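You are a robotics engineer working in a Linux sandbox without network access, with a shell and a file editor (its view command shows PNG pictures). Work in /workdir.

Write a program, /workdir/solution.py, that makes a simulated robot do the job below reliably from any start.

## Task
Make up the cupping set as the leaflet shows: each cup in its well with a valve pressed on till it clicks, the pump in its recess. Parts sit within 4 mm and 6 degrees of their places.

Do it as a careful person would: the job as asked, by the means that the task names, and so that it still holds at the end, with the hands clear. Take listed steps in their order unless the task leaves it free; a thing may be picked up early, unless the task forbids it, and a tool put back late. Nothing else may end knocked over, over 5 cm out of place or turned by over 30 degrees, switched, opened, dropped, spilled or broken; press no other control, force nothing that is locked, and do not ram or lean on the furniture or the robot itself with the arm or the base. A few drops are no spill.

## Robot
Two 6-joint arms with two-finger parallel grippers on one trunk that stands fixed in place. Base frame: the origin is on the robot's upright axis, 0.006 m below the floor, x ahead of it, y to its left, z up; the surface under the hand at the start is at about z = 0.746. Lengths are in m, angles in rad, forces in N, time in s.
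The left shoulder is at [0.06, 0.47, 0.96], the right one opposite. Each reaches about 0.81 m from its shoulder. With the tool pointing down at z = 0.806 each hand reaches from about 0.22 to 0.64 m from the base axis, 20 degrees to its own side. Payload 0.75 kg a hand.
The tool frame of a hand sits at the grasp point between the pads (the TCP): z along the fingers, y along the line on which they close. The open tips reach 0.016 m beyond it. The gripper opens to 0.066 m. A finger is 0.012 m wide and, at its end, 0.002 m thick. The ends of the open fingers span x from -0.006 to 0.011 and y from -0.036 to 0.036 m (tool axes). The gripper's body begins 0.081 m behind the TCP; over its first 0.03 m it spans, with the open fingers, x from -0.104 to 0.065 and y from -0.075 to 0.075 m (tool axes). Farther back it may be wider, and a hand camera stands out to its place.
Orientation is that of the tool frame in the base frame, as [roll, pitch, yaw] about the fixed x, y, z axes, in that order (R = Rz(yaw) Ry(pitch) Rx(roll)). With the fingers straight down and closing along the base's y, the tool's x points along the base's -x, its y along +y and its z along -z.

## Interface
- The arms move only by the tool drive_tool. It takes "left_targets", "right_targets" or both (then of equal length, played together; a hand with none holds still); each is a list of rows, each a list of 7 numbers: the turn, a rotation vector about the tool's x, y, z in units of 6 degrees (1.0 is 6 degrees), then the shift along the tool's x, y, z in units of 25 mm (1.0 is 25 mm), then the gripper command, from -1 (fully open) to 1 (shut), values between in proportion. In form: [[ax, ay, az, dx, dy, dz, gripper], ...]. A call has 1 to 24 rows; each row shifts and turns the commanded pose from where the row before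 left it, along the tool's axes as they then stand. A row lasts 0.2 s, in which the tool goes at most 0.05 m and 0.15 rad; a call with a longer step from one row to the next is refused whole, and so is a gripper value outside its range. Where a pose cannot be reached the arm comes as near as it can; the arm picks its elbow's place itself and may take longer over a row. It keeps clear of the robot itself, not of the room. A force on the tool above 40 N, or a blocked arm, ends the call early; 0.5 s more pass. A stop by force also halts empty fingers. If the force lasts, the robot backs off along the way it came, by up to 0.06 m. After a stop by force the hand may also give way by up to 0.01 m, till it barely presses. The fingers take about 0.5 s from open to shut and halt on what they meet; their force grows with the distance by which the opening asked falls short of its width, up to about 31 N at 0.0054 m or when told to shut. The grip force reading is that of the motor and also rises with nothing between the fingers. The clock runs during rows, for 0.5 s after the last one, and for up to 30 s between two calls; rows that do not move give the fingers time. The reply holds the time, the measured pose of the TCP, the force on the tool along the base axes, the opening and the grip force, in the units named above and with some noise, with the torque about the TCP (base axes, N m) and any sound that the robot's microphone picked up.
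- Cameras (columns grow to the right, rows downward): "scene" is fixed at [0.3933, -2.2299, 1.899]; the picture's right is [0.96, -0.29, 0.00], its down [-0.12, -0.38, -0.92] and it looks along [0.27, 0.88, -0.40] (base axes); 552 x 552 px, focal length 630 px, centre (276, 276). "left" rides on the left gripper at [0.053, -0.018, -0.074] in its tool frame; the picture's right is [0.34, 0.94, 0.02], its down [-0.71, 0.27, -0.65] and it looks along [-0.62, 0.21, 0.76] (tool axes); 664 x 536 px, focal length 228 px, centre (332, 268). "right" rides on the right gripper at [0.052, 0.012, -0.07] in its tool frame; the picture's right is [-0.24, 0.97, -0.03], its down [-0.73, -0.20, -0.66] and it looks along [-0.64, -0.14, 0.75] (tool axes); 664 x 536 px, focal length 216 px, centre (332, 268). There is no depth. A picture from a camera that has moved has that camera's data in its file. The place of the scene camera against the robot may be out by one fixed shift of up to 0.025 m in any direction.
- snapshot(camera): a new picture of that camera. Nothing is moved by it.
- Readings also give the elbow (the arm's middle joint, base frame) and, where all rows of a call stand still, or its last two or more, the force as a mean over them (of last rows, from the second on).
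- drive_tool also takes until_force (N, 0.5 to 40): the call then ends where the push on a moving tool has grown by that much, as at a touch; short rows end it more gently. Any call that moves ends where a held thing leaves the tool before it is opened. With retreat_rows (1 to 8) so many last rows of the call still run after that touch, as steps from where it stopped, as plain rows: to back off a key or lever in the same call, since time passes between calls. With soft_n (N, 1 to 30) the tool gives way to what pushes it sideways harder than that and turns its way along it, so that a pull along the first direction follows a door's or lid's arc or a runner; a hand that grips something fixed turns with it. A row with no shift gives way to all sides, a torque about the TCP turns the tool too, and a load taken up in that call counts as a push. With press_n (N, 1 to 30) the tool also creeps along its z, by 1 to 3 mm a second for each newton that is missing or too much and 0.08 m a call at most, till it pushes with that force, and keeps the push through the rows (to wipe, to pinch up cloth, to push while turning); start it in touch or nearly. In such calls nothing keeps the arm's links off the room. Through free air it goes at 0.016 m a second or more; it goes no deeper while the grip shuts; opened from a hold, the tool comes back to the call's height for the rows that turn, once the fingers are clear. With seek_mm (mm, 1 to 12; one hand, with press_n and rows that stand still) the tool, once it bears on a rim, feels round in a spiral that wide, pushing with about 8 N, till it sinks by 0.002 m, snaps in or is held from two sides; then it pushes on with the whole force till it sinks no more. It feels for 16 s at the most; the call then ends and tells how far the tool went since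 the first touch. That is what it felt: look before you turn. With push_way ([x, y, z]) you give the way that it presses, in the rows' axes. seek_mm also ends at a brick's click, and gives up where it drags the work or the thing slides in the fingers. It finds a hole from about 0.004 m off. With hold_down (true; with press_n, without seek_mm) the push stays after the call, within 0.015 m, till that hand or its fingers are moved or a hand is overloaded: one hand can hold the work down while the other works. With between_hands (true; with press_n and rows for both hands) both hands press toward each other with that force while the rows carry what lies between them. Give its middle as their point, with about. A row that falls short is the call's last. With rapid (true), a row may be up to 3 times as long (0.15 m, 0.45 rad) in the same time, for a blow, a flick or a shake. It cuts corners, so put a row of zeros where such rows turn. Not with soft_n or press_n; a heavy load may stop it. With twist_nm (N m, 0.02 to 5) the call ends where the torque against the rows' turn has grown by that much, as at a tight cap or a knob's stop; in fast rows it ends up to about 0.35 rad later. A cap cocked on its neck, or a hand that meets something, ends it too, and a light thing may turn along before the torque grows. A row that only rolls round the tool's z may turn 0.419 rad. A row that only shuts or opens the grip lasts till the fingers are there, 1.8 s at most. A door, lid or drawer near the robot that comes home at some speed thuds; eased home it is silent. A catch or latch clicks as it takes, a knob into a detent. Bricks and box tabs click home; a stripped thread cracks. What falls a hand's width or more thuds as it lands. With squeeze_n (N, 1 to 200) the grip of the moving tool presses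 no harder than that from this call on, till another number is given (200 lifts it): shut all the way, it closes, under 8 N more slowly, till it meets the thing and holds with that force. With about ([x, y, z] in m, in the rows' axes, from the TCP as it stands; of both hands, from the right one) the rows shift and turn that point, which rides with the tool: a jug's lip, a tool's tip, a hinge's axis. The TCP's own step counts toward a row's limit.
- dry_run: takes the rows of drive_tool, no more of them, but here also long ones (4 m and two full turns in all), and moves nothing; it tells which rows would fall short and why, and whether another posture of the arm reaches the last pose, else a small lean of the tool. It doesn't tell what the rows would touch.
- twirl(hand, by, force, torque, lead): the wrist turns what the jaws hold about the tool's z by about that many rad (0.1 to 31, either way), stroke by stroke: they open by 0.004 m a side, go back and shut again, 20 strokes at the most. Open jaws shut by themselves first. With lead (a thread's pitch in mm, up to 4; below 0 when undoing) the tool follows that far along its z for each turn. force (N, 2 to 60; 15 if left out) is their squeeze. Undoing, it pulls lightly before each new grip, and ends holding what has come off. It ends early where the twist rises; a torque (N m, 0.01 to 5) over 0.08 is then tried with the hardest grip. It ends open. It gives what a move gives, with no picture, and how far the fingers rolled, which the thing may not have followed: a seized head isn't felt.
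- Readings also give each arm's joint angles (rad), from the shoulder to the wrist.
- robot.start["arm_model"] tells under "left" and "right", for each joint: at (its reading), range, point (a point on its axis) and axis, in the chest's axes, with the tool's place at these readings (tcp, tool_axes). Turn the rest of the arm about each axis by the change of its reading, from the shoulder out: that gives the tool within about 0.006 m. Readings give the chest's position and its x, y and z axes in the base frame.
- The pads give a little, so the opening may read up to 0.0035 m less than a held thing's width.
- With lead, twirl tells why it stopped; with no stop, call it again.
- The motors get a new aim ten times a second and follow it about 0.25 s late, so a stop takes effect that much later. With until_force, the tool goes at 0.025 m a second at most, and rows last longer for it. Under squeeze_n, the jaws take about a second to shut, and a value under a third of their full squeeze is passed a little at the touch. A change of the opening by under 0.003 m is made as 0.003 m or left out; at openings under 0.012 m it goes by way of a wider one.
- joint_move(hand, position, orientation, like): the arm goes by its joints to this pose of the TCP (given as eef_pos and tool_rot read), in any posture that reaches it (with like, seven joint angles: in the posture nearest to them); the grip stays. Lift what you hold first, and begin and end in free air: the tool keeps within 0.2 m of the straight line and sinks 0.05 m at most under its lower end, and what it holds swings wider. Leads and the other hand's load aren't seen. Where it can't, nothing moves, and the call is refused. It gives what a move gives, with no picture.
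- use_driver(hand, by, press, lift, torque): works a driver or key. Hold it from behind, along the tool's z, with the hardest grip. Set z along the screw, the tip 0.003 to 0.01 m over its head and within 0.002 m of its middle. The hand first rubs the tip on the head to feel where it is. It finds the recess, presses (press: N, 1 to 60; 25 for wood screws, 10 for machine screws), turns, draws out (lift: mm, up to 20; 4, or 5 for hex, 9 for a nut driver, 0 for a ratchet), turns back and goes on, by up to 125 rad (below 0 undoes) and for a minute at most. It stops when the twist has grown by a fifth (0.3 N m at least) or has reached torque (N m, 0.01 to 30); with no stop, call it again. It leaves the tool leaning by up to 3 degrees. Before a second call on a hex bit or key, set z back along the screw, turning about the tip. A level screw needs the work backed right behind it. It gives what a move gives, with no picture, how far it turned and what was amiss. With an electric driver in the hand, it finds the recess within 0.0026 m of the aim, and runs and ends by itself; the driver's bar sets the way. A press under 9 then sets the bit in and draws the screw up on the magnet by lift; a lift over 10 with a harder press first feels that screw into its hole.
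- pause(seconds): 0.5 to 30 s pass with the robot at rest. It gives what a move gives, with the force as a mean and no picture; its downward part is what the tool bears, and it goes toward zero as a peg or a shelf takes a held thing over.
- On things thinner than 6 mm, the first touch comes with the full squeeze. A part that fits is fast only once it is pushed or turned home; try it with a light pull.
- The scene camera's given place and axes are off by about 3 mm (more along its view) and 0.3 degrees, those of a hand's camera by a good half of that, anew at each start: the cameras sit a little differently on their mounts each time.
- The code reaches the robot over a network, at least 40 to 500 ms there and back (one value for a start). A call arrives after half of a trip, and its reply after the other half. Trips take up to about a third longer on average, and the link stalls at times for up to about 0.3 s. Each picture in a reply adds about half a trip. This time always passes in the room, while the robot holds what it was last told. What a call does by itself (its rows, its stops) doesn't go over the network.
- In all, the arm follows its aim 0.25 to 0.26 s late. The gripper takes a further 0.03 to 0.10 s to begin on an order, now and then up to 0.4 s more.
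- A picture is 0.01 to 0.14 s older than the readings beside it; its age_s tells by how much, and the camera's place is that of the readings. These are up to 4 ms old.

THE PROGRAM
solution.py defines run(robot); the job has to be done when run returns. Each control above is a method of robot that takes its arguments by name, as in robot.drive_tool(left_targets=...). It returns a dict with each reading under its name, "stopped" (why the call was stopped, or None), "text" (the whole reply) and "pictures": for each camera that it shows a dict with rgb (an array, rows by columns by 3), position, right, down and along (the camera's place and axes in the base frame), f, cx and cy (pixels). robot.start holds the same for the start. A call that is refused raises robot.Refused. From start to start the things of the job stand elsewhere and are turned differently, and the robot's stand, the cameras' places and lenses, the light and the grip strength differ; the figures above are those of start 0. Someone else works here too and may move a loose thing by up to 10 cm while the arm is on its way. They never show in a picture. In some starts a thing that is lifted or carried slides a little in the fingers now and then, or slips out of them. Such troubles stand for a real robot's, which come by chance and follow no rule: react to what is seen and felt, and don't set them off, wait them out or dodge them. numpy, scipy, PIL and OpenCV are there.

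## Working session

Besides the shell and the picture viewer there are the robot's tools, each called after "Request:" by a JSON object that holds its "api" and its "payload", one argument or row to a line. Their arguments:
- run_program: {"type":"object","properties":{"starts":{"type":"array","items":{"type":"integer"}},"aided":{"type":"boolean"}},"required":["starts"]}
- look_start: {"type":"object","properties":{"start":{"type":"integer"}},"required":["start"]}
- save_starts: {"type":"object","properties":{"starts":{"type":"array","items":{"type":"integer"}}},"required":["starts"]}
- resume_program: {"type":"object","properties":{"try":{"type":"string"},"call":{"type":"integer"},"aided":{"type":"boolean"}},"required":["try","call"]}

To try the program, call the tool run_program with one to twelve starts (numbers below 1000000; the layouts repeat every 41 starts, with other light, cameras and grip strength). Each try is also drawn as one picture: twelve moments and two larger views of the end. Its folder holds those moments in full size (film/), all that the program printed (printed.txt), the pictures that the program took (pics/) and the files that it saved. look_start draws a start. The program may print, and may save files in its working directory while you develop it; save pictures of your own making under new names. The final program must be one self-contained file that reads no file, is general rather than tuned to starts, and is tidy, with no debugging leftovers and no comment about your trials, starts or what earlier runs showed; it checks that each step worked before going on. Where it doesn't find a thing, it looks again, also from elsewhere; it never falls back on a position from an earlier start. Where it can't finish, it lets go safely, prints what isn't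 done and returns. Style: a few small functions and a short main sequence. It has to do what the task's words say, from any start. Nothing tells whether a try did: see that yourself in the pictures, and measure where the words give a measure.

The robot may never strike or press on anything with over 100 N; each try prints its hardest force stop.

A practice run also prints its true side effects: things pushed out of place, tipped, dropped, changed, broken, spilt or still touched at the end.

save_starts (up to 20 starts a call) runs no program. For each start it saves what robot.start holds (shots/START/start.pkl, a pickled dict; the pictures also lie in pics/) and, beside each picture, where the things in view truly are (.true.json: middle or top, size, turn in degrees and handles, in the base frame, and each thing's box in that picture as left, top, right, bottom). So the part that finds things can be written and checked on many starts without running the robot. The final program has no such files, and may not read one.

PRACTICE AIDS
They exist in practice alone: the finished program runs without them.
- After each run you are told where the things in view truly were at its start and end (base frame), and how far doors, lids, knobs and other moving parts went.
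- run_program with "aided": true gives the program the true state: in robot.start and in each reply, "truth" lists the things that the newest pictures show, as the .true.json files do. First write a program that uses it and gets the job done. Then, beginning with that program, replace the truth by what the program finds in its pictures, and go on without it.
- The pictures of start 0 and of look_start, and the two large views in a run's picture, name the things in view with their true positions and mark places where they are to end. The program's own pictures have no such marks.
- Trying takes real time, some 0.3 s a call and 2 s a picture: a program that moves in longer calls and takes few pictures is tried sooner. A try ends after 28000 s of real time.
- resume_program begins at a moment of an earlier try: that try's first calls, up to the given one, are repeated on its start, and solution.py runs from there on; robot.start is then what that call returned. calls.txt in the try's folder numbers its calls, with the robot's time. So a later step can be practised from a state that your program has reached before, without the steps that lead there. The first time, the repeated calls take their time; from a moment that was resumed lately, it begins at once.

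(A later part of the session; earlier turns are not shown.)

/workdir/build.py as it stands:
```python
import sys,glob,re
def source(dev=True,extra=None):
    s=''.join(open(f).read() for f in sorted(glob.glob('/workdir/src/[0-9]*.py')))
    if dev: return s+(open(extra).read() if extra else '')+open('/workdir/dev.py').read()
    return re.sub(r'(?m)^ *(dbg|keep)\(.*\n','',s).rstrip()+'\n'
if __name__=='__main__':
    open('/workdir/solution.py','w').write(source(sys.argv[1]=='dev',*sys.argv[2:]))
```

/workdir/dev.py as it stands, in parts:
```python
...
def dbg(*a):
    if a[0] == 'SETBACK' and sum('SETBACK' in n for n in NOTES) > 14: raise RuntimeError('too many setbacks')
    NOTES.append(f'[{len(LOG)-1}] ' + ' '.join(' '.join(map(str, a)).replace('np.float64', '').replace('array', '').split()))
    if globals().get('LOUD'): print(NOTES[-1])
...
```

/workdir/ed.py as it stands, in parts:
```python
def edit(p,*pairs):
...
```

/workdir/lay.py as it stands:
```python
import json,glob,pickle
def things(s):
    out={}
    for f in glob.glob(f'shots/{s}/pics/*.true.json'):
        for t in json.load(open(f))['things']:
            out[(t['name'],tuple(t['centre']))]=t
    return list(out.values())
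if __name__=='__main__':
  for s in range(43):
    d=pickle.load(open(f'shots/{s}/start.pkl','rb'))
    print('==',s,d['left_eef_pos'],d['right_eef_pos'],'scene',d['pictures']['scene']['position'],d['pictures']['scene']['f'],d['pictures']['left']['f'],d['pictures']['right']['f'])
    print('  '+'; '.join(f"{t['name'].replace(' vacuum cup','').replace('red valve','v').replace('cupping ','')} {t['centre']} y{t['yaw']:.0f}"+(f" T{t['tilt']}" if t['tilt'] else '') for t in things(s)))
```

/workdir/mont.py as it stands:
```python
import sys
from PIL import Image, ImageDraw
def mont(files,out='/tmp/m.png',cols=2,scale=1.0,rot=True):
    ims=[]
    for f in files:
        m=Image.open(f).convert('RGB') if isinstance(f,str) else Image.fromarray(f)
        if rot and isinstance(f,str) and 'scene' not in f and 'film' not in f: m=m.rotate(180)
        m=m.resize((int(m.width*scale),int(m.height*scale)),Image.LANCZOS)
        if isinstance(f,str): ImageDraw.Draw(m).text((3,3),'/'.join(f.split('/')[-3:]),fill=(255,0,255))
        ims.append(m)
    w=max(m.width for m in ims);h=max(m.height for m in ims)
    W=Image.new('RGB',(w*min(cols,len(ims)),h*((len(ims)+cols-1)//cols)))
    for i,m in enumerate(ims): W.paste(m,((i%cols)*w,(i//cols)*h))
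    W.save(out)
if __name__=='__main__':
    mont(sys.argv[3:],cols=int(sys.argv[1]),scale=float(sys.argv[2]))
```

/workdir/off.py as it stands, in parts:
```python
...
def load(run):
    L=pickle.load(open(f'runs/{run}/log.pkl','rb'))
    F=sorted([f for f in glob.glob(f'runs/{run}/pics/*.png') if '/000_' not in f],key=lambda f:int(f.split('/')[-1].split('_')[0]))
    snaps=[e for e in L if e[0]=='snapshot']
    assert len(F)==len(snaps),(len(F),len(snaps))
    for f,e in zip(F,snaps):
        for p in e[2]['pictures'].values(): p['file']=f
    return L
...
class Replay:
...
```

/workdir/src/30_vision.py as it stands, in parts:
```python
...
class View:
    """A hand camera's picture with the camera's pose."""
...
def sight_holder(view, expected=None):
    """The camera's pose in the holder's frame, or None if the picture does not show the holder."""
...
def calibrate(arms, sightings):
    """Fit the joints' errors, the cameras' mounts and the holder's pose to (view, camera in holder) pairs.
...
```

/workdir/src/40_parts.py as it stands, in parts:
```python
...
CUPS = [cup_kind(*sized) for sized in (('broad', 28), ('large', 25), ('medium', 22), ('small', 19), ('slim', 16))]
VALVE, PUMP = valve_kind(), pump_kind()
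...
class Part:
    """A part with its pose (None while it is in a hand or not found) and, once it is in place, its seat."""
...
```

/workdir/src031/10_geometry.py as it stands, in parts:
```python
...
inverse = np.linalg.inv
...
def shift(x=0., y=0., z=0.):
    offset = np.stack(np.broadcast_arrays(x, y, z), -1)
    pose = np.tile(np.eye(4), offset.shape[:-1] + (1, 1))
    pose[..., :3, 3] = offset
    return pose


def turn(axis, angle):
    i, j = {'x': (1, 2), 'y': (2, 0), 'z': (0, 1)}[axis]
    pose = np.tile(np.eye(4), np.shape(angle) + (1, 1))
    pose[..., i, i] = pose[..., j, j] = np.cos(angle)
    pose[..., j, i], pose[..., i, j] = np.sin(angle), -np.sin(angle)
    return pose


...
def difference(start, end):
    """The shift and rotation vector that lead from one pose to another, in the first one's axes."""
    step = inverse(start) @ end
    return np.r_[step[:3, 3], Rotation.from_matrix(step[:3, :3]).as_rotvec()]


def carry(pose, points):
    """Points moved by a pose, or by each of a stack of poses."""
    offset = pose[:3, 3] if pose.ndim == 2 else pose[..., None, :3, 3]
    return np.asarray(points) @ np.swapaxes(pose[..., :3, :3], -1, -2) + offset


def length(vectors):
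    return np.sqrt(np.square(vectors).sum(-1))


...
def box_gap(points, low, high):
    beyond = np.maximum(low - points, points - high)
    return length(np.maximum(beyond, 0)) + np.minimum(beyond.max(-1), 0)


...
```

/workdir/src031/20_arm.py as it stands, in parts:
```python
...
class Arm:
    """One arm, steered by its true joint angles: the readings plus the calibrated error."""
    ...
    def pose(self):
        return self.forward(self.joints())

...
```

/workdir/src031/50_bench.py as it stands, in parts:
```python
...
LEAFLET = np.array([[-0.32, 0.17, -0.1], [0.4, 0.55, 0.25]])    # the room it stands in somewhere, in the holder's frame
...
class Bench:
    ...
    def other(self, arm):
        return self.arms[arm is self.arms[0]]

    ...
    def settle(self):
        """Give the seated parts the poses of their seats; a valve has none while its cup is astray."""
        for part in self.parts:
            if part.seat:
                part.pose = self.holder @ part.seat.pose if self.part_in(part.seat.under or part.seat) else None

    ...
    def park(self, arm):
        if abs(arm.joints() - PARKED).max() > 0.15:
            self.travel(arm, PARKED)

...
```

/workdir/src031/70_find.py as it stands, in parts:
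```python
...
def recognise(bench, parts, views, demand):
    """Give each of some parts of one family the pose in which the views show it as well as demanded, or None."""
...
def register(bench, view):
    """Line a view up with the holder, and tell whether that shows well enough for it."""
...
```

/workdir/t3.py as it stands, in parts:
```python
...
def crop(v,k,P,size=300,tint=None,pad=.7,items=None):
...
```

```bash
cd /workdir && cat > ends.txt <<'E'
1001 540 13 750 -82 | 564 133 779 573 64 779 582 0 779 591 -55 779 597 -107 779 | 496 6 762 -82 | 813
1002 448 21 743 -86 | 479 138 772 484 68 772 488 5 772 494 -51 772 498 -101 772 | 403 15 755 -86 | 806
1003 422 10 742 -93 | 468 122 771 463 53 771 460 -11 771 456 -68 771 455 -118 771 | 378 11 754 -93 | 805
1004 385 20 743 -76 | 396 141 772 413 74 772 427 12 772 440 -42 772 456 -93 772 | 342 8 755 -76 | 806
1005 579 -28 758 -100 | 639 79 787 625 9 787 614 -53 787 607 -109 787 596 -161 787 | 536 -21 770 -100 | 821
1006 388 -9 753 -94 | 435 102 782 431 33 782 425 -31 782 424 -87 782 418 -140 782 | 344 -6 765 -95 | 816
1007 371 81 756 -77 | 385 202 785 399 135 785 413 72 785 428 16 785 439 -34 785 | 329 72 768 -77 | 819
1008 393 -114 761 -96 | 443 -2 790 439 -74 790 431 -135 790 425 -193 790 422 -244 790 | 349 -112 773 -95 | 824
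E
cat > chk.py <<'E'
import numpy as np,sys
for l in open('ends.txt').read().splitlines()[-int(sys.argv[1]):]:
    h,c,p,v=(np.array(x.split(),float) for x in l.split('|'));a=np.radians(h[4]);R=np.array([[np.cos(a),-np.sin(a)],[np.sin(a),np.cos(a)]])
    c=c.reshape(5,3);e=np.linalg.norm((c[:,:2]-h[1:3])@R-np.c_[[-115,-45.5,18,75.5,127],[40]*5],axis=1)
    print(int(h[0]),'cups off max',e.max().round(1),'dz',set((c[:,2]-h[3]-29).tolist()),'pump in holder',((p[:2]-h[1:3])@R).round(1),'dz',p[2]-h[3]-12,'yaw',p[3]-h[4],'valves dz',v[0]-c[0,2]-34)
E
python3 chk.py 8; python3 - <<'E'
from PIL import Image,ImageDraw
import glob
ims=[]
for d in sorted(glob.glob('/workdir/runs/031_*')):
    f=sorted(glob.glob(d+'/pics/*.png'))[-1];im=Image.open(f).convert('RGB').crop((60,0,640,360)).resize((464,288));ImageDraw.Draw(im).text((4,4),d[-4:],fill=(255,0,0));ims.append(im)
M=Image.new('RGB',(464*3,288*3))
for k,im in enumerate(ims): M.paste(im,(k%3*464,k//3*288))
M.save('/tmp/ends031.png')
E
```

```text
1001 cups off max 1.5 dz {0.0} pump in holder [  0.8 -44.5] dz 0.0 yaw 0.0 valves dz 0.0
1002 cups off max 2.3 dz {0.0} pump in holder [  2.8 -45.3] dz 0.0 yaw 0.0 valves dz 0.0
1003 cups off max 2.1 dz {0.0} pump in holder [  1.3 -44. ] dz 0.0 yaw 0.0 valves dz 0.0
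1004 cups off max 2.6 dz {0.0} pump in holder [  1.2 -44.6] dz 0.0 yaw 0.0 valves dz 0.0
1005 cups off max 1.7 dz {0.0} pump in holder [  0.6 -43.6] dz 0.0 yaw 0.0 valves dz 0.0
1006 cups off max 2.1 dz {0.0} pump in holder [  0.1 -44.1] dz 0.0 yaw -1.0 valves dz 0.0
1007 cups off max 1.1 dz {0.0} pump in holder [ -0.7 -42.9] dz 0.0 yaw 0.0 valves dz 0.0
1008 cups off max 2.6 dz {0.0} pump in holder [  2.6 -44. ] dz 0.0 yaw 1.0 valves dz 0.0
```

View /tmp/ends031.png

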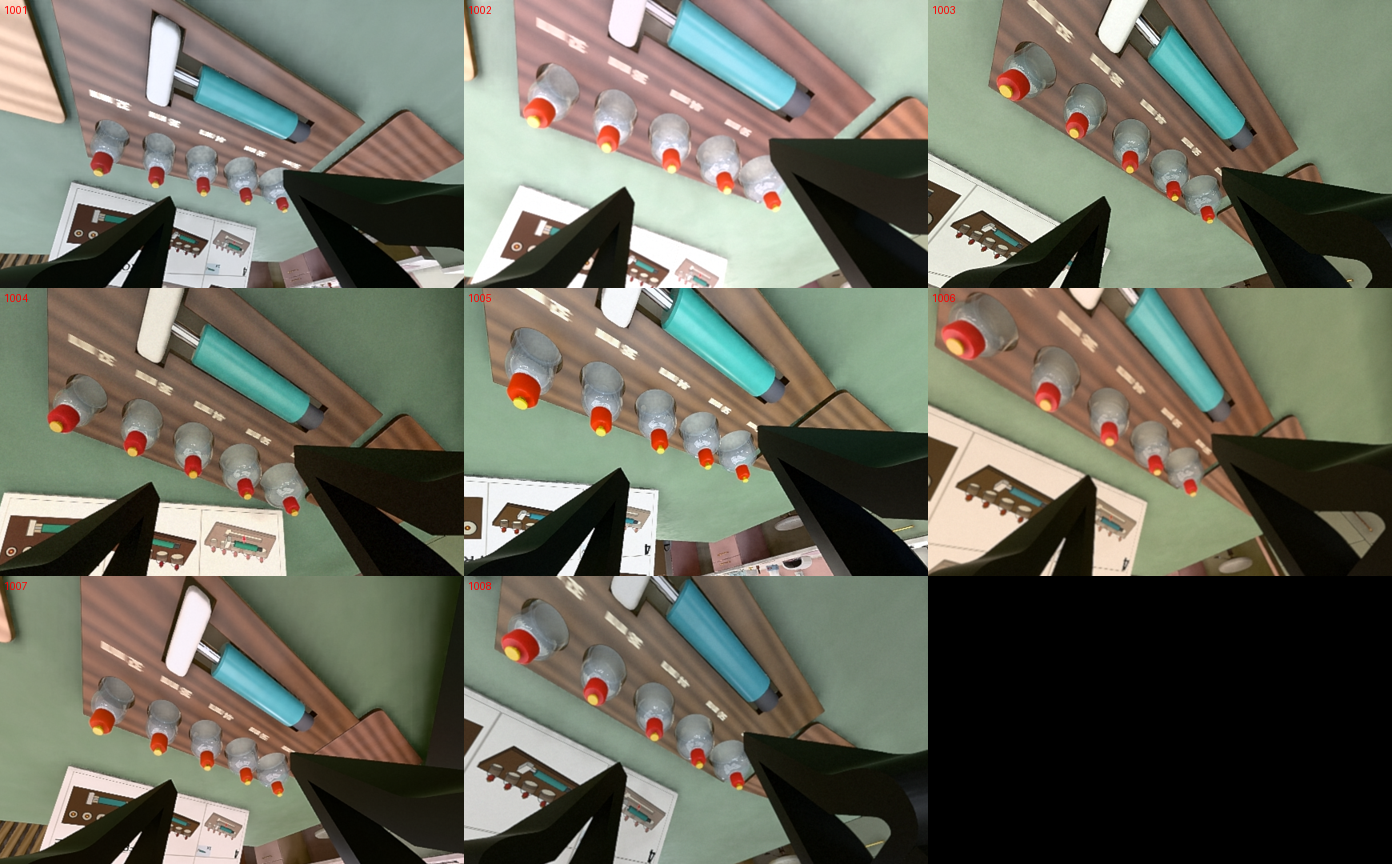

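Request:
{"api": "run_program", "payload": {
  "starts": [1009,1010,1011,1012,1013,1014,1015,1016]
}}

```text
start 1009: the program ran to its end; ended at 1673 s after 674 calls; force stops 0; side effects: none; picture: runs/032_start1009/film.png
truly, at the start (base frame, m): cupping holder middle [0.545, -0.088, 0.746], turned -102.0 degrees; broad vacuum cup middle [0.656, 0.19, 0.776], turned 68.0 degrees; large vacuum cup middle [0.553, 0.239, 0.776], turned -106.0 degrees; medium vacuum cup middle [0.629, 0.285, 0.776], turned 62.0 degrees; small vacuum cup middle [0.529, 0.158, 0.776], turned -106.0 degrees; slim vacuum cup middle [0.572, 0.327, 0.776], turned 59.0 degrees; hand pump middle [0.507, -0.508, 0.759], turned -130.0 degrees; red valve middle [0.526, -0.35, 0.752], turned -84.0 degrees; red valve middle [0.545, -0.313, 0.752], turned -45.0 degrees; red valve middle [0.433, -0.374, 0.755], turned 73.0 degrees; red valve middle [0.412, -0.464, 0.752], turned -64.0 degrees; red valve middle [0.41, -0.506, 0.743], turned -99.0 degrees; valve board middle [0.479, -0.388, 0.739], turned -107.0 degrees; vacuum cup board middle [0.595, 0.224, 0.739], turned -106.0 degrees
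truly, at the end (base frame, m): cupping holder middle [0.543, -0.091, 0.746], turned -102.0 degrees; broad vacuum cup middle [0.605, 0.013, 0.775], turned 14.0 degrees; large vacuum cup middle [0.591, -0.055, 0.775], turned -149.0 degrees; medium vacuum cup middle [0.577, -0.117, 0.775], turned 12.0 degrees; small vacuum cup middle [0.565, -0.172, 0.775], turned -145.0 degrees; slim vacuum cup middle [0.556, -0.223, 0.775], turned -1.0 degrees; hand pump middle [0.499, -0.082, 0.758], turned -102.0 degrees; red valve middle [0.577, -0.117, 0.809], turned -172.0 degrees; red valve middle [0.591, -0.055, 0.809], turned -169.0 degrees; red valve middle [0.605, 0.013, 0.809], turned 102.0 degrees; red valve middle [0.565, -0.172, 0.809], turned -155.0 degrees; red valve middle [0.556, -0.223, 0.809], turned 165.0 degrees; valve board middle [0.479, -0.388, 0.739], turned -107.0 degrees
The set is made up.

start 1010: the program ran to its end; ended at 1436 s after 612 calls; force stops 0; side effects: none; picture: runs/032_start1010/film.png
truly, at the start (base frame, m): cupping holder middle [0.471, -0.003, 0.752], turned -89.0 degrees; broad vacuum cup middle [0.503, 0.282, 0.782], turned 66.0 degrees; large vacuum cup middle [0.386, 0.319, 0.782], turned -81.0 degrees; medium vacuum cup middle [0.422, 0.379, 0.782], turned 33.0 degrees; small vacuum cup middle [0.4, 0.236, 0.782], turned -81.0 degrees; slim vacuum cup middle [0.361, 0.395, 0.782], turned -83.0 degrees; hand pump middle [0.504, -0.316, 0.765], turned 111.0 degrees; red valve middle [0.396, -0.317, 0.759], turned 17.0 degrees; red valve middle [0.434, -0.411, 0.759], turned -104.0 degrees; red valve middle [0.379, -0.441, 0.75], turned 146.0 degrees; red valve middle [0.385, -0.257, 0.75],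 turned -93.0 degrees; red valve middle [0.453, -0.348, 0.759], turned -2.0 degrees; valve board middle [0.467, -0.319, 0.746], turned -94.0 degrees; vacuum cup board middle [0.431, 0.324, 0.746], turned -81.0 degrees
truly, at the end (base frame, m): cupping holder middle [0.471, -0.003, 0.752], turned -89.0 degrees; broad vacuum cup middle [0.51, 0.112, 0.781], turned 50.0 degrees; large vacuum cup middle [0.509, 0.042, 0.781], turned -95.0 degrees; medium vacuum cup middle [0.512, -0.02, 0.781], turned 149.0 degrees; small vacuum cup middle [0.512, -0.077, 0.781], turned -123.0 degrees; slim vacuum cup middle [0.513, -0.128, 0.781], turned -151.0 degrees; hand pump middle [0.427, -0.004, 0.764], turned -89.0 degrees; red valve middle [0.512, -0.02, 0.815], turned -120.0 degrees; red valve middle [0.512, -0.077, 0.815], turned -154.0 degrees; red valve middle [0.51, 0.112, 0.815], turned 125.0 degrees; red valve middle [0.513, -0.128, 0.815], turned -158.0 degrees; red valve middle [0.509, 0.042, 0.815], turned 120.0 degrees; vacuum cup board middle [0.431, 0.324, 0.746], turned -81.0 degrees; valve board middle [0.467, -0.318, 0.746], turned -94.0 degrees
Setback: the large cup is not where it was expected.
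The set is made up.

start 1011: the program ran to its end; ended at 1441 s after 660 calls; force stops 0; side effects: none; picture: runs/032_start1011/film.png
truly, at the start (base frame, m): cupping holder middle [0.432, -0.003, 0.746], turned -82.0 degrees; broad vacuum cup middle [0.431, 0.255, 0.776], turned -103.0 degrees; large vacuum cup middle [0.316, 0.316, 0.776], turned -82.0 degrees; medium vacuum cup middle [0.207, 0.388, 0.757], turned 75.0 degrees; small vacuum cup middle [0.328, 0.233, 0.776], turned -82.0 degrees; slim vacuum cup middle [0.299, 0.385, 0.776], turned 148.0 degrees; hand pump middle [0.494, -0.308, 0.759], turned -74.0 degrees; red valve middle [0.4, -0.378, 0.752], turned 155.0 degrees; red valve middle [0.403, -0.262, 0.755], turned 99.0 degrees; red valve middle [0.397, -0.322, 0.752], turned 37.0 degrees; red valve middle [0.436, -0.459, 0.743], turned -62.0 degrees; vacuum cup board middle [0.36, 0.32, 0.739], turned -82.0 degrees; valve board middle [0.458, -0.302, 0.739], turned -81.0 degrees; cupping set leaflet middle [0.7, 0.085, 0.868], turned -93.0 degrees
truly, at the end (base frame, m): cupping holder middle [0.466, 0.042, 0.746], turned -80.0 degrees; broad vacuum cup middle [0.487, 0.164, 0.775], turned -110.0 degrees; large vacuum cup middle [0.499, 0.095, 0.775], turned -123.0 degrees; medium vacuum cup middle [0.508, 0.031, 0.775], turned 60.0 degrees; small vacuum cup middle [0.519, -0.026, 0.775], turned 123.0 degrees; slim vacuum cup middle [0.528, -0.075, 0.775], turned 139.0 degrees; hand pump middle [0.424, 0.034, 0.758], turned -80.0 degrees; red valve middle [0.487, 0.164, 0.809], turned 160.0 degrees; red valve middle [0.519, -0.026, 0.809], turned -107.0 degrees; red valve middle [0.508, 0.031, 0.809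], turned -131.0 degrees; red valve middle [0.528, -0.075, 0.809], turned -146.0 degrees; red valve middle [0.499, 0.095, 0.809], turned -40.0 degrees; vacuum cup board middle [0.36, 0.32, 0.739], turned -82.0 degrees; valve board middle [0.458, -0.302, 0.739], turned -81.0 degrees
Setback: the holder is not where it was.
Setback: the holder is not where it was.
Setback: the holder is not where it was.
The set is made up.

start 1012: the program ran to its end; ended at 1555 s after 606 calls; force stops 0; side effects: none; picture: runs/032_start1012/film.png
truly, at the start (base frame, m): cupping holder middle [0.457, 0.007, 0.756], turned -78.0 degrees; broad vacuum cup middle [0.419, 0.302, 0.786], turned -136.0 degrees; large vacuum cup middle [0.344, 0.311, 0.786], turned -68.0 degrees; medium vacuum cup middle [0.393, 0.396, 0.786], turned 158.0 degrees; small vacuum cup middle [0.376, 0.233, 0.786], turned -68.0 degrees; slim vacuum cup middle [0.306, 0.367, 0.786], turned 67.0 degrees; hand pump middle [0.6, -0.255, 0.763], turned 112.0 degrees; red valve middle [0.443, -0.218, 0.765], turned 103.0 degrees; red valve middle [0.505, -0.423, 0.763], turned -18.0 degrees; red valve middle [0.474, -0.321, 0.765], turned -81.0 degrees; red valve middle [0.515, -0.329, 0.763], turned -58.0 degrees; red valve middle [0.377, -0.359, 0.754], turned 53.0 degrees; vacuum cup board middle [0.386, 0.326, 0.75], turned -68.0 degrees; valve board middle [0.512, -0.301, 0.75], turned -77.0 degrees
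truly, at the end (base frame, m): cupping holder middle [0.457, 0.007, 0.756], turned -78.0 degrees; broad vacuum cup middle [0.473, 0.126, 0.785], turned -150.0 degrees; large vacuum cup middle [0.487, 0.059, 0.785], turned -83.0 degrees; medium vacuum cup middle [0.499, -0.003, 0.785], turned -95.0 degrees; small vacuum cup middle [0.513, -0.057, 0.785], turned -112.0 degrees; slim vacuum cup middle [0.524, -0.11, 0.785], turned 4.0 degrees; hand pump middle [0.414, -0.004, 0.768], turned -78.0 degrees; red valve middle [0.499, -0.003, 0.819], turned 137.0 degrees; red valve middle [0.473, 0.126, 0.819], turned 66.0 degrees; red valve middle [0.513, -0.057, 0.819], turned -59.0 degrees; red valve middle [0.524, -0.11, 0.819], turned 174.0 degrees; red valve middle [0.487, 0.059, 0.819], turned -141.0 degrees; vacuum cup board middle [0.387, 0.326, 0.75], turned -68.0 degrees; valve board middle [0.512, -0.301, 0.75], turned -77.0 degrees
Setback: the valve is not where it was expected.
The set is made up.

start 1013: the program ran to its end; ended at 1384 s after 698 calls; force stops 0; side effects: none; picture: runs/032_start1013/film.png
truly, at the start (base frame, m): cupping holder middle [0.528, 0.178, 0.758], turned -77.0 degrees; broad vacuum cup middle [0.513, 0.446, 0.789], turned -26.0 degrees; large vacuum cup middle [0.415, 0.466, 0.789], turned -81.0 degrees; medium vacuum cup middle [0.473, 0.531, 0.789], turned -71.0 degrees; small vacuum cup middle [0.428, 0.383, 0.789], turned -81.0 degrees; slim vacuum cup middle [0.375, 0.557, 0.789], turned -45.0 degrees; hand pump middle [0.629, -0.215, 0.771], turned 159.0 degrees; red valve middle [0.534, -0.006, 0.758], turned 98.0 degrees; red valve middle [0.517, -0.19, 0.765], turned -169.0 degrees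; red valve middle [0.593, -0.232, 0.765], turned -60.0 degrees; vacuum cup board middle [0.46, 0.471, 0.752], turned -81.0 degrees
truly, at the end (base frame, m): cupping holder middle [0.528, 0.179, 0.758], turned -77.0 degrees; broad vacuum cup middle [0.542, 0.299, 0.788], turned -37.0 degrees; large vacuum cup middle [0.556, 0.231, 0.788], turned -101.0 degrees; medium vacuum cup middle [0.571, 0.17, 0.788], turned -107.0 degrees; small vacuum cup middle [0.583, 0.115, 0.788], turned 39.0 degrees; slim vacuum cup middle [0.596, 0.063, 0.788], turned 52.0 degrees; hand pump middle [0.486, 0.168, 0.77], turned -77.0 degrees; red valve middle [0.542, 0.299, 0.822], turned -30.0 degrees; red valve middle [0.583, 0.115, 0.822], turned 146.0 degrees; red valve middle [0.556, 0.231, 0.822], turned 136.0 degrees; red valve middle [0.571, 0.17, 0.822], turned 132.0 degrees; vacuum cup board middle [0.46, 0.471, 0.752], turned -81.0 degrees
Setback: the valve slipped out of the fingers.
Setback: the valve on the broad cup does not go in.
The set is made up.

start 1014: the program ran to its end; ended at 1437 s after 701 calls; force stops 0; side effects: none; picture: runs/032_start1014/film.png
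truly, at the start (base frame, m): cupping holder middle [0.543, 0.112, 0.741], turned -80.0 degrees; broad vacuum cup middle [0.507, 0.412, 0.771], turned -26.0 degrees; large vacuum cup middle [0.436, 0.425, 0.771], turned 138.0 degrees; medium vacuum cup middle [0.476, 0.509, 0.771], turned -90.0 degrees; small vacuum cup middle [0.516, 0.316, 0.771], turned 49.0 degrees; slim vacuum cup middle [0.398, 0.494, 0.771], turned 115.0 degrees; hand pump middle [0.61, -0.168, 0.754], turned 107.0 degrees; red valve middle [0.503, -0.126, 0.75], turned 99.0 degrees; red valve middle [0.51, -0.173, 0.75], turned 99.0 degrees; red valve middle [0.518, -0.236, 0.748], turned 64.0 degrees; red valve middle [0.572, -0.281, 0.748], turned -12.0 degrees; red valve middle [0.578, -0.333, 0.748], turned -87.0 degrees; vacuum cup board middle [0.462, 0.408, 0.735], turned -81.0 degrees; valve board middle [0.565, -0.213, 0.735], turned -81.0 degrees
truly, at the end (base frame, m): cupping holder middle [0.543, 0.112, 0.741], turned -80.0 degrees; broad vacuum cup middle [0.564, 0.232, 0.77], turned -43.0 degrees; large vacuum cup middle [0.575, 0.165, 0.77], turned 110.0 degrees; medium vacuum cup middle [0.586, 0.101, 0.77], turned 11.0 degrees; small vacuum cup middle [0.595, 0.045, 0.77], turned -102.0 degrees; slim vacuum cup middle [0.605, -0.006, 0.77], turned -178.0 degrees; hand pump middle [0.499, 0.103, 0.753], turned -80.0 degrees; red valve middle [0.595, 0.045, 0.804], turned 124.0 degrees; red valve middle [0.605, -0.006, 0.804], turned 16.0 degrees; red valve middle [0.564, 0.232, 0.804], turned 168.0 degrees; red valve middle [0.575, 0.165, 0.804], turned 160.0 degrees; red valve middle [0.586, 0.101, 0.804], turned 133.0 degrees; vacuum cup board middle [0.462, 0.408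, 0.735], turned -81.0 degrees
Setback: the pump is not in place.
Setback: there is no way to grip the pump.
Setback: there is no way to grip the pump.
The set is made up.

start 1015: the program ran to its end; ended at 1511 s after 595 calls; force stops 0; side effects: none; picture: runs/032_start1015/film.png
truly, at the start (base frame, m): cupping holder middle [0.456, 0.021, 0.755], turned -84.0 degrees; broad vacuum cup middle [0.427, 0.319, 0.785], turned -124.0 degrees; large vacuum cup middle [0.351, 0.341, 0.785], turned -81.0 degrees; medium vacuum cup middle [0.426, 0.441, 0.785], turned -136.0 degrees; small vacuum cup middle [0.433, 0.237, 0.785], turned 21.0 degrees; slim vacuum cup middle [0.318, 0.394, 0.785], turned -155.0 degrees; hand pump middle [0.518, -0.347, 0.768], turned -162.0 degrees; red valve middle [0.413, -0.204, 0.764], turned 96.0 degrees; red valve middle [0.411, -0.348, 0.762], turned 87.0 degrees; red valve middle [0.473, -0.188, 0.762], turned -134.0 degrees; red valve middle [0.477, -0.409, 0.762], turned 96.0 degrees; red valve middle [0.426, -0.31, 0.762], turned -92.0 degrees; valve board middle [0.471, -0.294, 0.749], turned -84.0 degrees; vacuum cup board middle [0.396, 0.347, 0.749], turned -81.0 degrees; cupping set leaflet middle [0.711, 0.068, 0.877], turned -86.0 degrees
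truly, at the end (base frame, m): cupping holder middle [0.456, 0.021, 0.755], turned -84.0 degrees; broad vacuum cup middle [0.484, 0.14, 0.784], turned -141.0 degrees; large vacuum cup middle [0.491, 0.071, 0.784], turned -100.0 degrees; medium vacuum cup middle [0.498, 0.007, 0.784], turned -37.0 degrees; small vacuum cup middle [0.503, -0.051, 0.784], turned -163.0 degrees; slim vacuum cup middle [0.508, -0.1, 0.784], turned 140.0 degrees; hand pump middle [0.412, 0.016, 0.767], turned -85.0 degrees; red valve middle [0.498, 0.007, 0.818], turned 126.0 degrees; red valve middle [0.484, 0.14, 0.818], turned 126.0 degrees; red valve middle [0.491, 0.071, 0.818], turned 90.0 degrees; red valve middle [0.508, -0.1, 0.818], turned -126.0 degrees; red valve middle [0.503, -0.051, 0.818], turned -153.0 degrees; vacuum cup board middle [0.396, 0.347, 0.749], turned -81.0 degrees; valve board middle [0.471, -0.294, 0.749], turned -84.0 degrees
The set is made up.

start 1016: the program ran to its end; ended at 1414 s after 624 calls; force stops 0; side effects: none; picture: runs/032_start1016/film.png
truly, at the start (base frame, m): cupping holder middle [0.522, 0.036, 0.76], turned -90.0 degrees; broad vacuum cup middle [0.558, 0.306, 0.79], turned -164.0 degrees; large vacuum cup middle [0.467, 0.371, 0.79], turned -97.0 degrees; medium vacuum cup middle [0.526, 0.378, 0.79], turned -19.0 degrees; small vacuum cup middle [0.457, 0.288, 0.79], turned -97.0 degrees; slim vacuum cup middle [0.452, 0.437, 0.79], turned 17.0 degrees; hand pump middle [0.551, -0.31, 0.773], turned 98.0 degrees; red valve middle [0.479, -0.183, 0.769], turned 85.0 degrees; red valve middle [0.448, -0.317, 0.767], turned 7.0 degrees; red valve middle [0.46, -0.38, 0.767], turned -74.0 degrees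; red valve middle [0.497, -0.322, 0.767], turned -157.0 degrees; red valve middle [0.496, -0.395, 0.767], turned -93.0 degrees; valve board middle [0.517, -0.283, 0.754], turned -95.0 degrees; vacuum cup board middle [0.511, 0.364, 0.754], turned -97.0 degrees; cupping set leaflet middle [0.802, 0.025, 0.882], turned -93.0 degrees
truly, at the end (base frame, m): cupping holder middle [0.524, 0.036, 0.76], turned -90.0 degrees; broad vacuum cup middle [0.564, 0.152, 0.789], turned 180.0 degrees; large vacuum cup middle [0.565, 0.08, 0.789], turned -142.0 degrees; medium vacuum cup middle [0.563, 0.018, 0.789], turned 93.0 degrees; small vacuum cup middle [0.563, -0.039, 0.789], turned -146.0 degrees; slim vacuum cup middle [0.563, -0.092, 0.789], turned -55.0 degrees; hand pump middle [0.479, 0.036, 0.772], turned -90.0 degrees; red valve middle [0.563, 0.018, 0.823], turned -156.0 degrees; red valve middle [0.563, -0.039, 0.823], turned -126.0 degrees; red valve middle [0.563, -0.092, 0.823], turned -155.0 degrees; red valve middle [0.565, 0.08, 0.823], turned 126.0 degrees; red valve middle [0.564, 0.152, 0.823], turned 110.0 degrees; vacuum cup board middle [0.511, 0.364, 0.754], turned -97.0 degrees; valve board middle [0.517, -0.282, 0.754], turned -95.0 degrees
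The set is made up.
```

```bash
cd /workdir && cat >> ends.txt <<'E'
1009 543 -91 746 -102 | 605 13 775 591 -55 775 577 -117 775 565 -172 775 556 -223 775 | 499 -82 758 -102 | 809
1010 471 -3 752 -89 | 510 112 781 509 42 781 512 -20 781 512 -77 781 513 -128 781 | 427 -4 764 -89 | 815
1011 466 42 746 -80 | 487 164 775 499 95 775 508 31 775 519 -26 775 528 -75 775 | 424 34 758 -80 | 809
1012 457 7 756 -78 | 473 126 785 487 59 785 499 -3 785 513 -57 785 524 -110 785 | 414 -4 768 -78 | 819
1013 528 179 758 -77 | 542 299 788 556 231 788 571 170 788 583 115 788 596 63 788 | 486 168 770 -77 | 822
1014 543 112 741 -80 | 564 232 770 575 165 770 586 101 770 595 45 770 605 -6 770 | 499 103 753 -80 | 804
1015 456 21 755 -84 | 484 140 784 491 71 784 498 7 784 503 -51 784 508 -100 784 | 412 16 767 -85 | 818
1016 524 36 760 -90 | 564 152 789 565 80 789 563 18 789 563 -39 789 563 -92 789 | 479 36 772 -90 | 823
E
python3 chk.py 8; cat > pm.py <<'E'
# montage of a try's own pictures: RUN lo hi step [cols] [width]
from PIL import Image,ImageDraw
import glob,sys,os
lo,hi,st=map(int,sys.argv[2:5]);cols=int(sys.argv[5]) if len(sys.argv)>5 else 6;w=int(sys.argv[6]) if len(sys.argv)>6 else 240;h=w*536//664
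F=[f for f in sorted(glob.glob(f'runs/{sys.argv[1]}/pics/*.png')) if lo<=int(os.path.basename(f).split('_')[0])<=hi and 'scene' not in f][::st]
M=Image.new('RGB',(w*cols,h*-(-len(F)//cols)))
for k,f in enumerate(F):
    im=Image.open(f).convert('RGB').resize((w,h));ImageDraw.Draw(im).text((3,3),os.path.basename(f)[:-4],fill=(255,0,0));M.paste(im,(k%cols*w,k//cols*h))
M.save('/tmp/m.png');print(len(F),M.size)
E
ls runs/032_start1011/pics/*.png | wc -l; grep -n joint_move runs/032_start1011/calls.txt | tr '\n' ';'; echo; grep joint_move runs/032_start1013/calls.txt | tr '\n' ';'; echo; grep joint_move runs/032_start1014/calls.txt | tr '\n' ';'
```

```text
1009 cups off max 1.8 dz {0.0} pump in holder [  0.3 -44.9] dz 0.0 yaw 0.0 valves dz 0.0
1010 cups off max 1.7 dz {0.0} pump in holder [  0.2 -44. ] dz 0.0 yaw 0.0 valves dz 0.0
1011 cups off max 2.4 dz {0.0} pump in holder [  0.6 -42.8] dz 0.0 yaw 0.0 valves dz 0.0
1012 cups off max 2.0 dz {0.0} pump in holder [  1.8 -44.3] dz 0.0 yaw 0.0 valves dz 0.0
1013 cups off max 1.5 dz {1.0} pump in holder [  1.3 -43.4] dz 0.0 yaw 0.0 valves dz 0.0
1014 cups off max 1.6 dz {0.0} pump in holder [  1.2 -44.9] dz 0.0 yaw 0.0 valves dz 0.0
1015 cups off max 1.5 dz {0.0} pump in holder [  0.4 -44.3] dz 0.0 yaw -1.0 valves dz 0.0
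1016 cups off max 1.8 dz {0.0} pump in holder [ -0. -45.] dz 0.0 yaw 0.0 valves dz 0.0
180
1:1 1.8 s joint_move;2:2 3.7 s joint_move;88:88 221.5 s joint_move;90:90 223.6 s joint_move;130:130 322.1 s joint_move;132:132 324.3 s joint_move;167:167 405.6 s joint_move;169:169 407.8 s joint_move;
1 1.5 s joint_move;2 2.9 s joint_move;421 862.6 s joint_move;424 866.8 s joint_move;601 1200.7 s joint_move;603 1202.6 s joint_move;
1 1.4 s joint_move;2 3.2 s joint_move;621 1262.2 s joint_move;623 1264.1 s joint_move;632 1287.7 s joint_move;634 1289.7 s joint_move;642 1310.0 s joint_move;644 1311.9 s joint_move;
```

```bash
cd /workdir && python3 pm.py 032_start1011 50 200 1 8 190
```

```text
30 (1520, 612)
```

View /tmp/m.png

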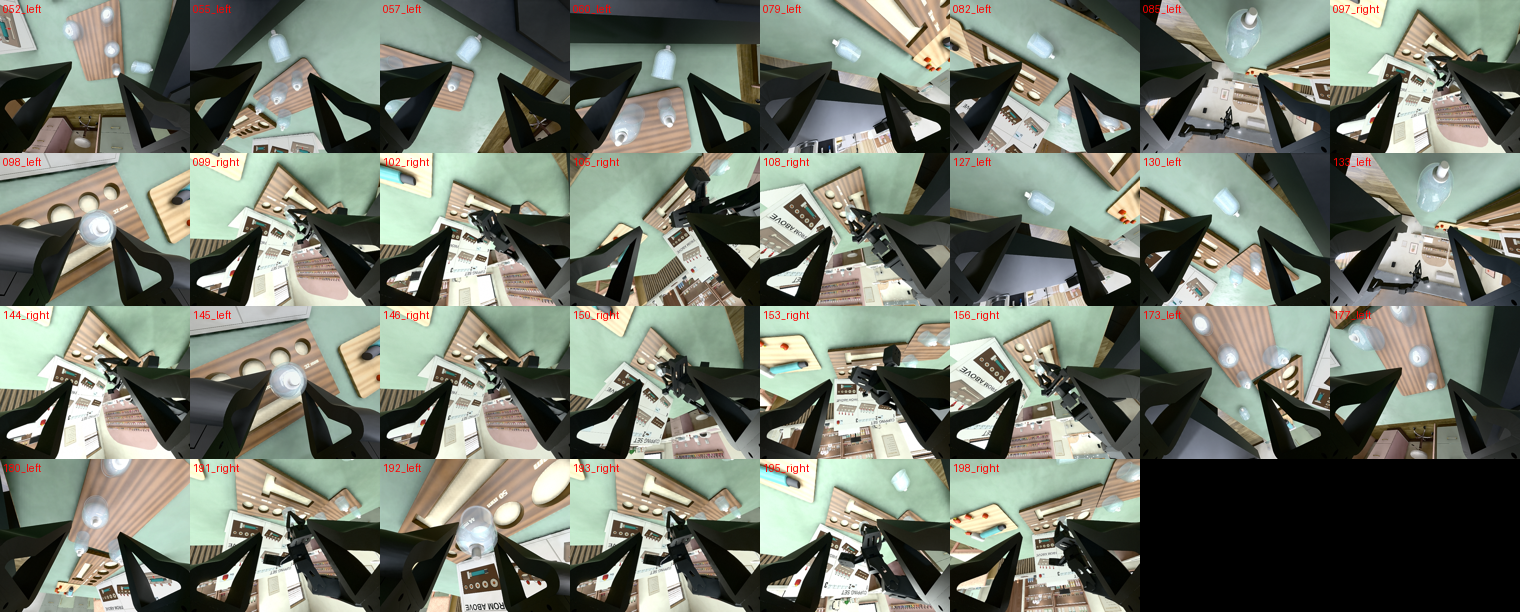

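```bash
cd /workdir && cat > e_.py <<'E'
from ed import edit
edit(70,
(('def follow_holder(bench, arm):','def recognise('),'''def follow_holder(bench):
    """Find the holder again, with nothing in the way, if it is no longer where it was."""
    for wish, arm in itertools.product(((0, 1.1), (-0.7, 0.9), (0.7, 0.9)), bench.arms):
        if not bench.holder_astray:
            break
        bench.park(bench.other(arm))
        view = bench.view(arm, bench.holder[:3, 3], 0.32, *wish)
        seen_from = sight_holder(view, bench.holder)
        if seen_from is not None:
            x, y, *_, yaw = difference(bench.holder, view.pose @ inverse(seen_from))
            bench.holder, bench.holder_astray = bench.holder @ shift(x, y) @ turn('z', yaw), False
            dbg('holder moved', x, y, yaw)
    bench.settle()


'''),
('''def line_up(bench, views, free_arm):
    """Line views up with the holder and tell for each whether that worked. If it did for none, find the holder anew."""
    lined_up = [register(bench, view) for view in views]
    if not any(lined_up):
        follow_holder(bench, free_arm)
''','''def line_up(bench, views):
    """Line views up with the holder and tell for each whether that worked; for one at least it has to."""
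    lined_up = [register(bench, view) for view in views]
    bench.holder_astray = not any(lined_up)
    if bench.holder_astray:
'''),
('''            bench.holder, _ = calibrate(bench.arms, [(view, seen_from)])
''','''            bench.holder, _ = calibrate(bench.arms, [(view, seen_from)])
            bench.to_layout = inverse(bench.holder)
'''),
('''                    bench.holder, agree = calibrate(bench.arms, sightings)
''','''                    bench.holder, agree = calibrate(bench.arms, sightings)
                    bench.to_layout = inverse(bench.holder)
'''))
edit(50,
('''        self.holder, self.parts = None, [Part(kind) for kind in CUPS + [VALVE] * 5 + [PUMP]]
''','''        self.parts = [Part(kind) for kind in CUPS + [VALVE] * 5 + [PUMP]]
        self.holder, self.holder_astray = None, False
        self.to_layout = None    # into the frame that the holder had when it was first found
'''),
('''box_gap(carry(inverse(self.holder), points), *LEAFLET) < 0.02''','''box_gap(carry(self.to_layout, points), *LEAFLET) < 0.02'''),
('''np.maximum(box_gap(carry(inverse(self.holder), points), *LEAFLET)''','''np.maximum(box_gap(carry(self.to_layout, points), *LEAFLET)'''))
edit(80,
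('line_up(bench, views, bench.other(arm))','line_up(bench, views)'),
('line_up(bench, views, bench.arms[1])','line_up(bench, views)'),
('''    bench.settle()
    plan, seat, direct''','''    follow_holder(bench)
    plan, seat, direct'''),
('''    views = []
    for arm in bench.arms:
        bench.park(bench.other(arm))
        views.append''','''    follow_holder(bench)
    views = []
    for arm in bench.arms:
        bench.park(bench.other(arm))
        views.append'''))
E
cat ed.py; python3 e_.py && grep -n -B2 -A3 "^def recognise" src/70_find.py && python3 build.py dev && python3 -c "import solution"; python3 pm.py 032_start1014 665 740 1 7 215
```

```text
def edit(p,*pairs):
    import glob
    p=glob.glob(f'/workdir/src/{p}_*.py')[0] if isinstance(p,int) else p
    s=open(p).read()
    for a,b in pairs:
        if isinstance(a,tuple): i=s.index(a[0]);j=s.index(a[1],i) if a[1] else len(s);s=s[:i]+b+s[j:]
        else:
            assert a in s,(p,a);s=s.replace(a,b)
    open(p,'w').write(s)
55-
56-
57:def recognise(bench, parts, views, demand):
58-    """Give each of some parts of one family the pose in which the views show it as well as demanded, or None."""
59-    kinds, options = list(dict.fromkeys(part.kind for part in parts)), []
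60-    for part in parts:
17 (1505, 519)
```

View /tmp/m.png

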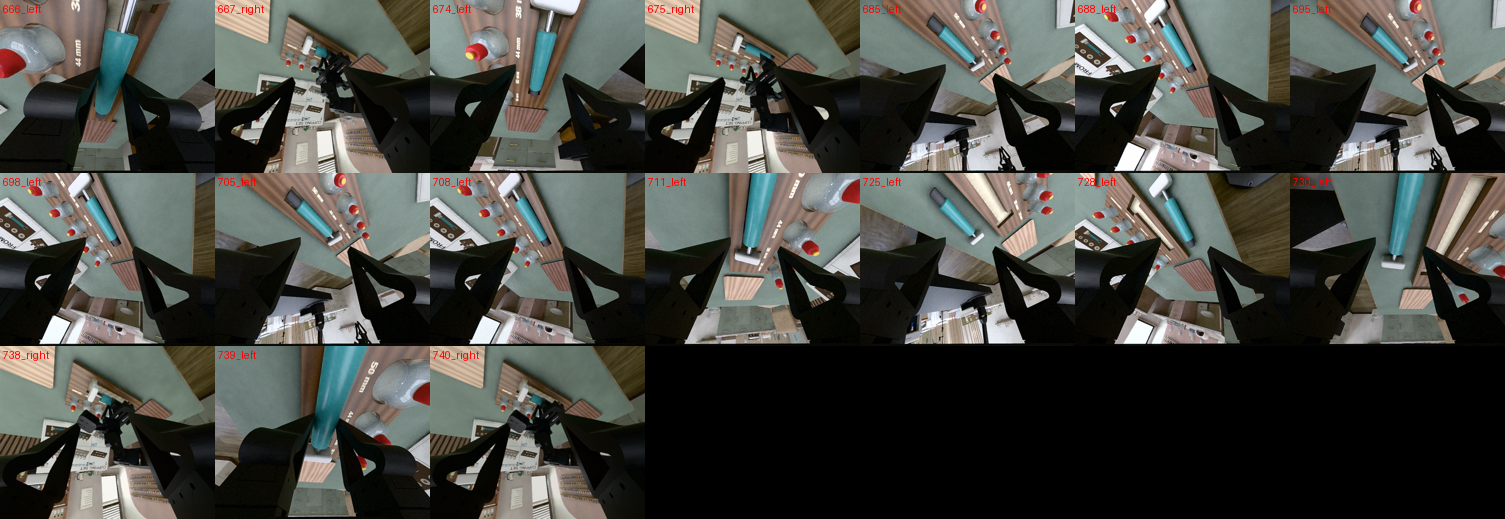

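```bash
cd /workdir && cat > t66.py <<'E'
import off,glob,types,sys
from off import *
rng=np.random.default_rng(1)
for d in sorted(glob.glob('runs/029*')+glob.glob('runs/030*'))[int(sys.argv[1])::2]:
    L=load(d[5:]);R=Replay(L,None);out=[]
    T=[t for e in L[-12:] if isinstance(e[2],dict) for t in e[2].get('truth') or [] if 'holder' in t['name']][-1]
    H=shift(*np.add(T['centre'],[0,0,.011]))@turn('z',np.radians(T['yaw']))
    for i in [i for i,e in enumerate(L) if e[0]=='snapshot'][-2:]:
        side=L[i][1]['camera'];arm=Arm(R,side,[]);arm.reply=L[i-1][2];p=L[i][2]['pictures'][side]
        from PIL import Image
        v=View(arm,dict(p,rgb=np.array(Image.open(p['file']).convert('RGB'))))
        a=rng.uniform(0,6.3);s=sight_holder(v,shift(.08*np.cos(a),.08*np.sin(a))@H)
        out.append(None if s is None else round(1000*length((v.pose@inverse(s)-H)[:2,3])))
    print(d[5:],out,flush=True)
E
(python3 t66.py 0 & python3 t66.py 1; wait) 2>&1 | tail -20
```

```text
029_start216 [4, 3]
029_start219 [6, 9]
029_start220 [7, 2]
029_start223 [5, 8]
029_start224 [8, 13]
029_start236 [4, 8]
029_start268 [None, 2]
029_start271 [None, 10]
030_start237 [None, None]
030_start238 [2, 20]
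030_start239 [3, 7]
030_start240 [None, 3]
030_start241 [4, 4]
030_start257 [5, 5]
030_start269 [4, 11]
030_start283 [11, 7]
```

```bash
cd /workdir && cp -r src src033 && grep -c dbg solution.py
```

```text
22
```

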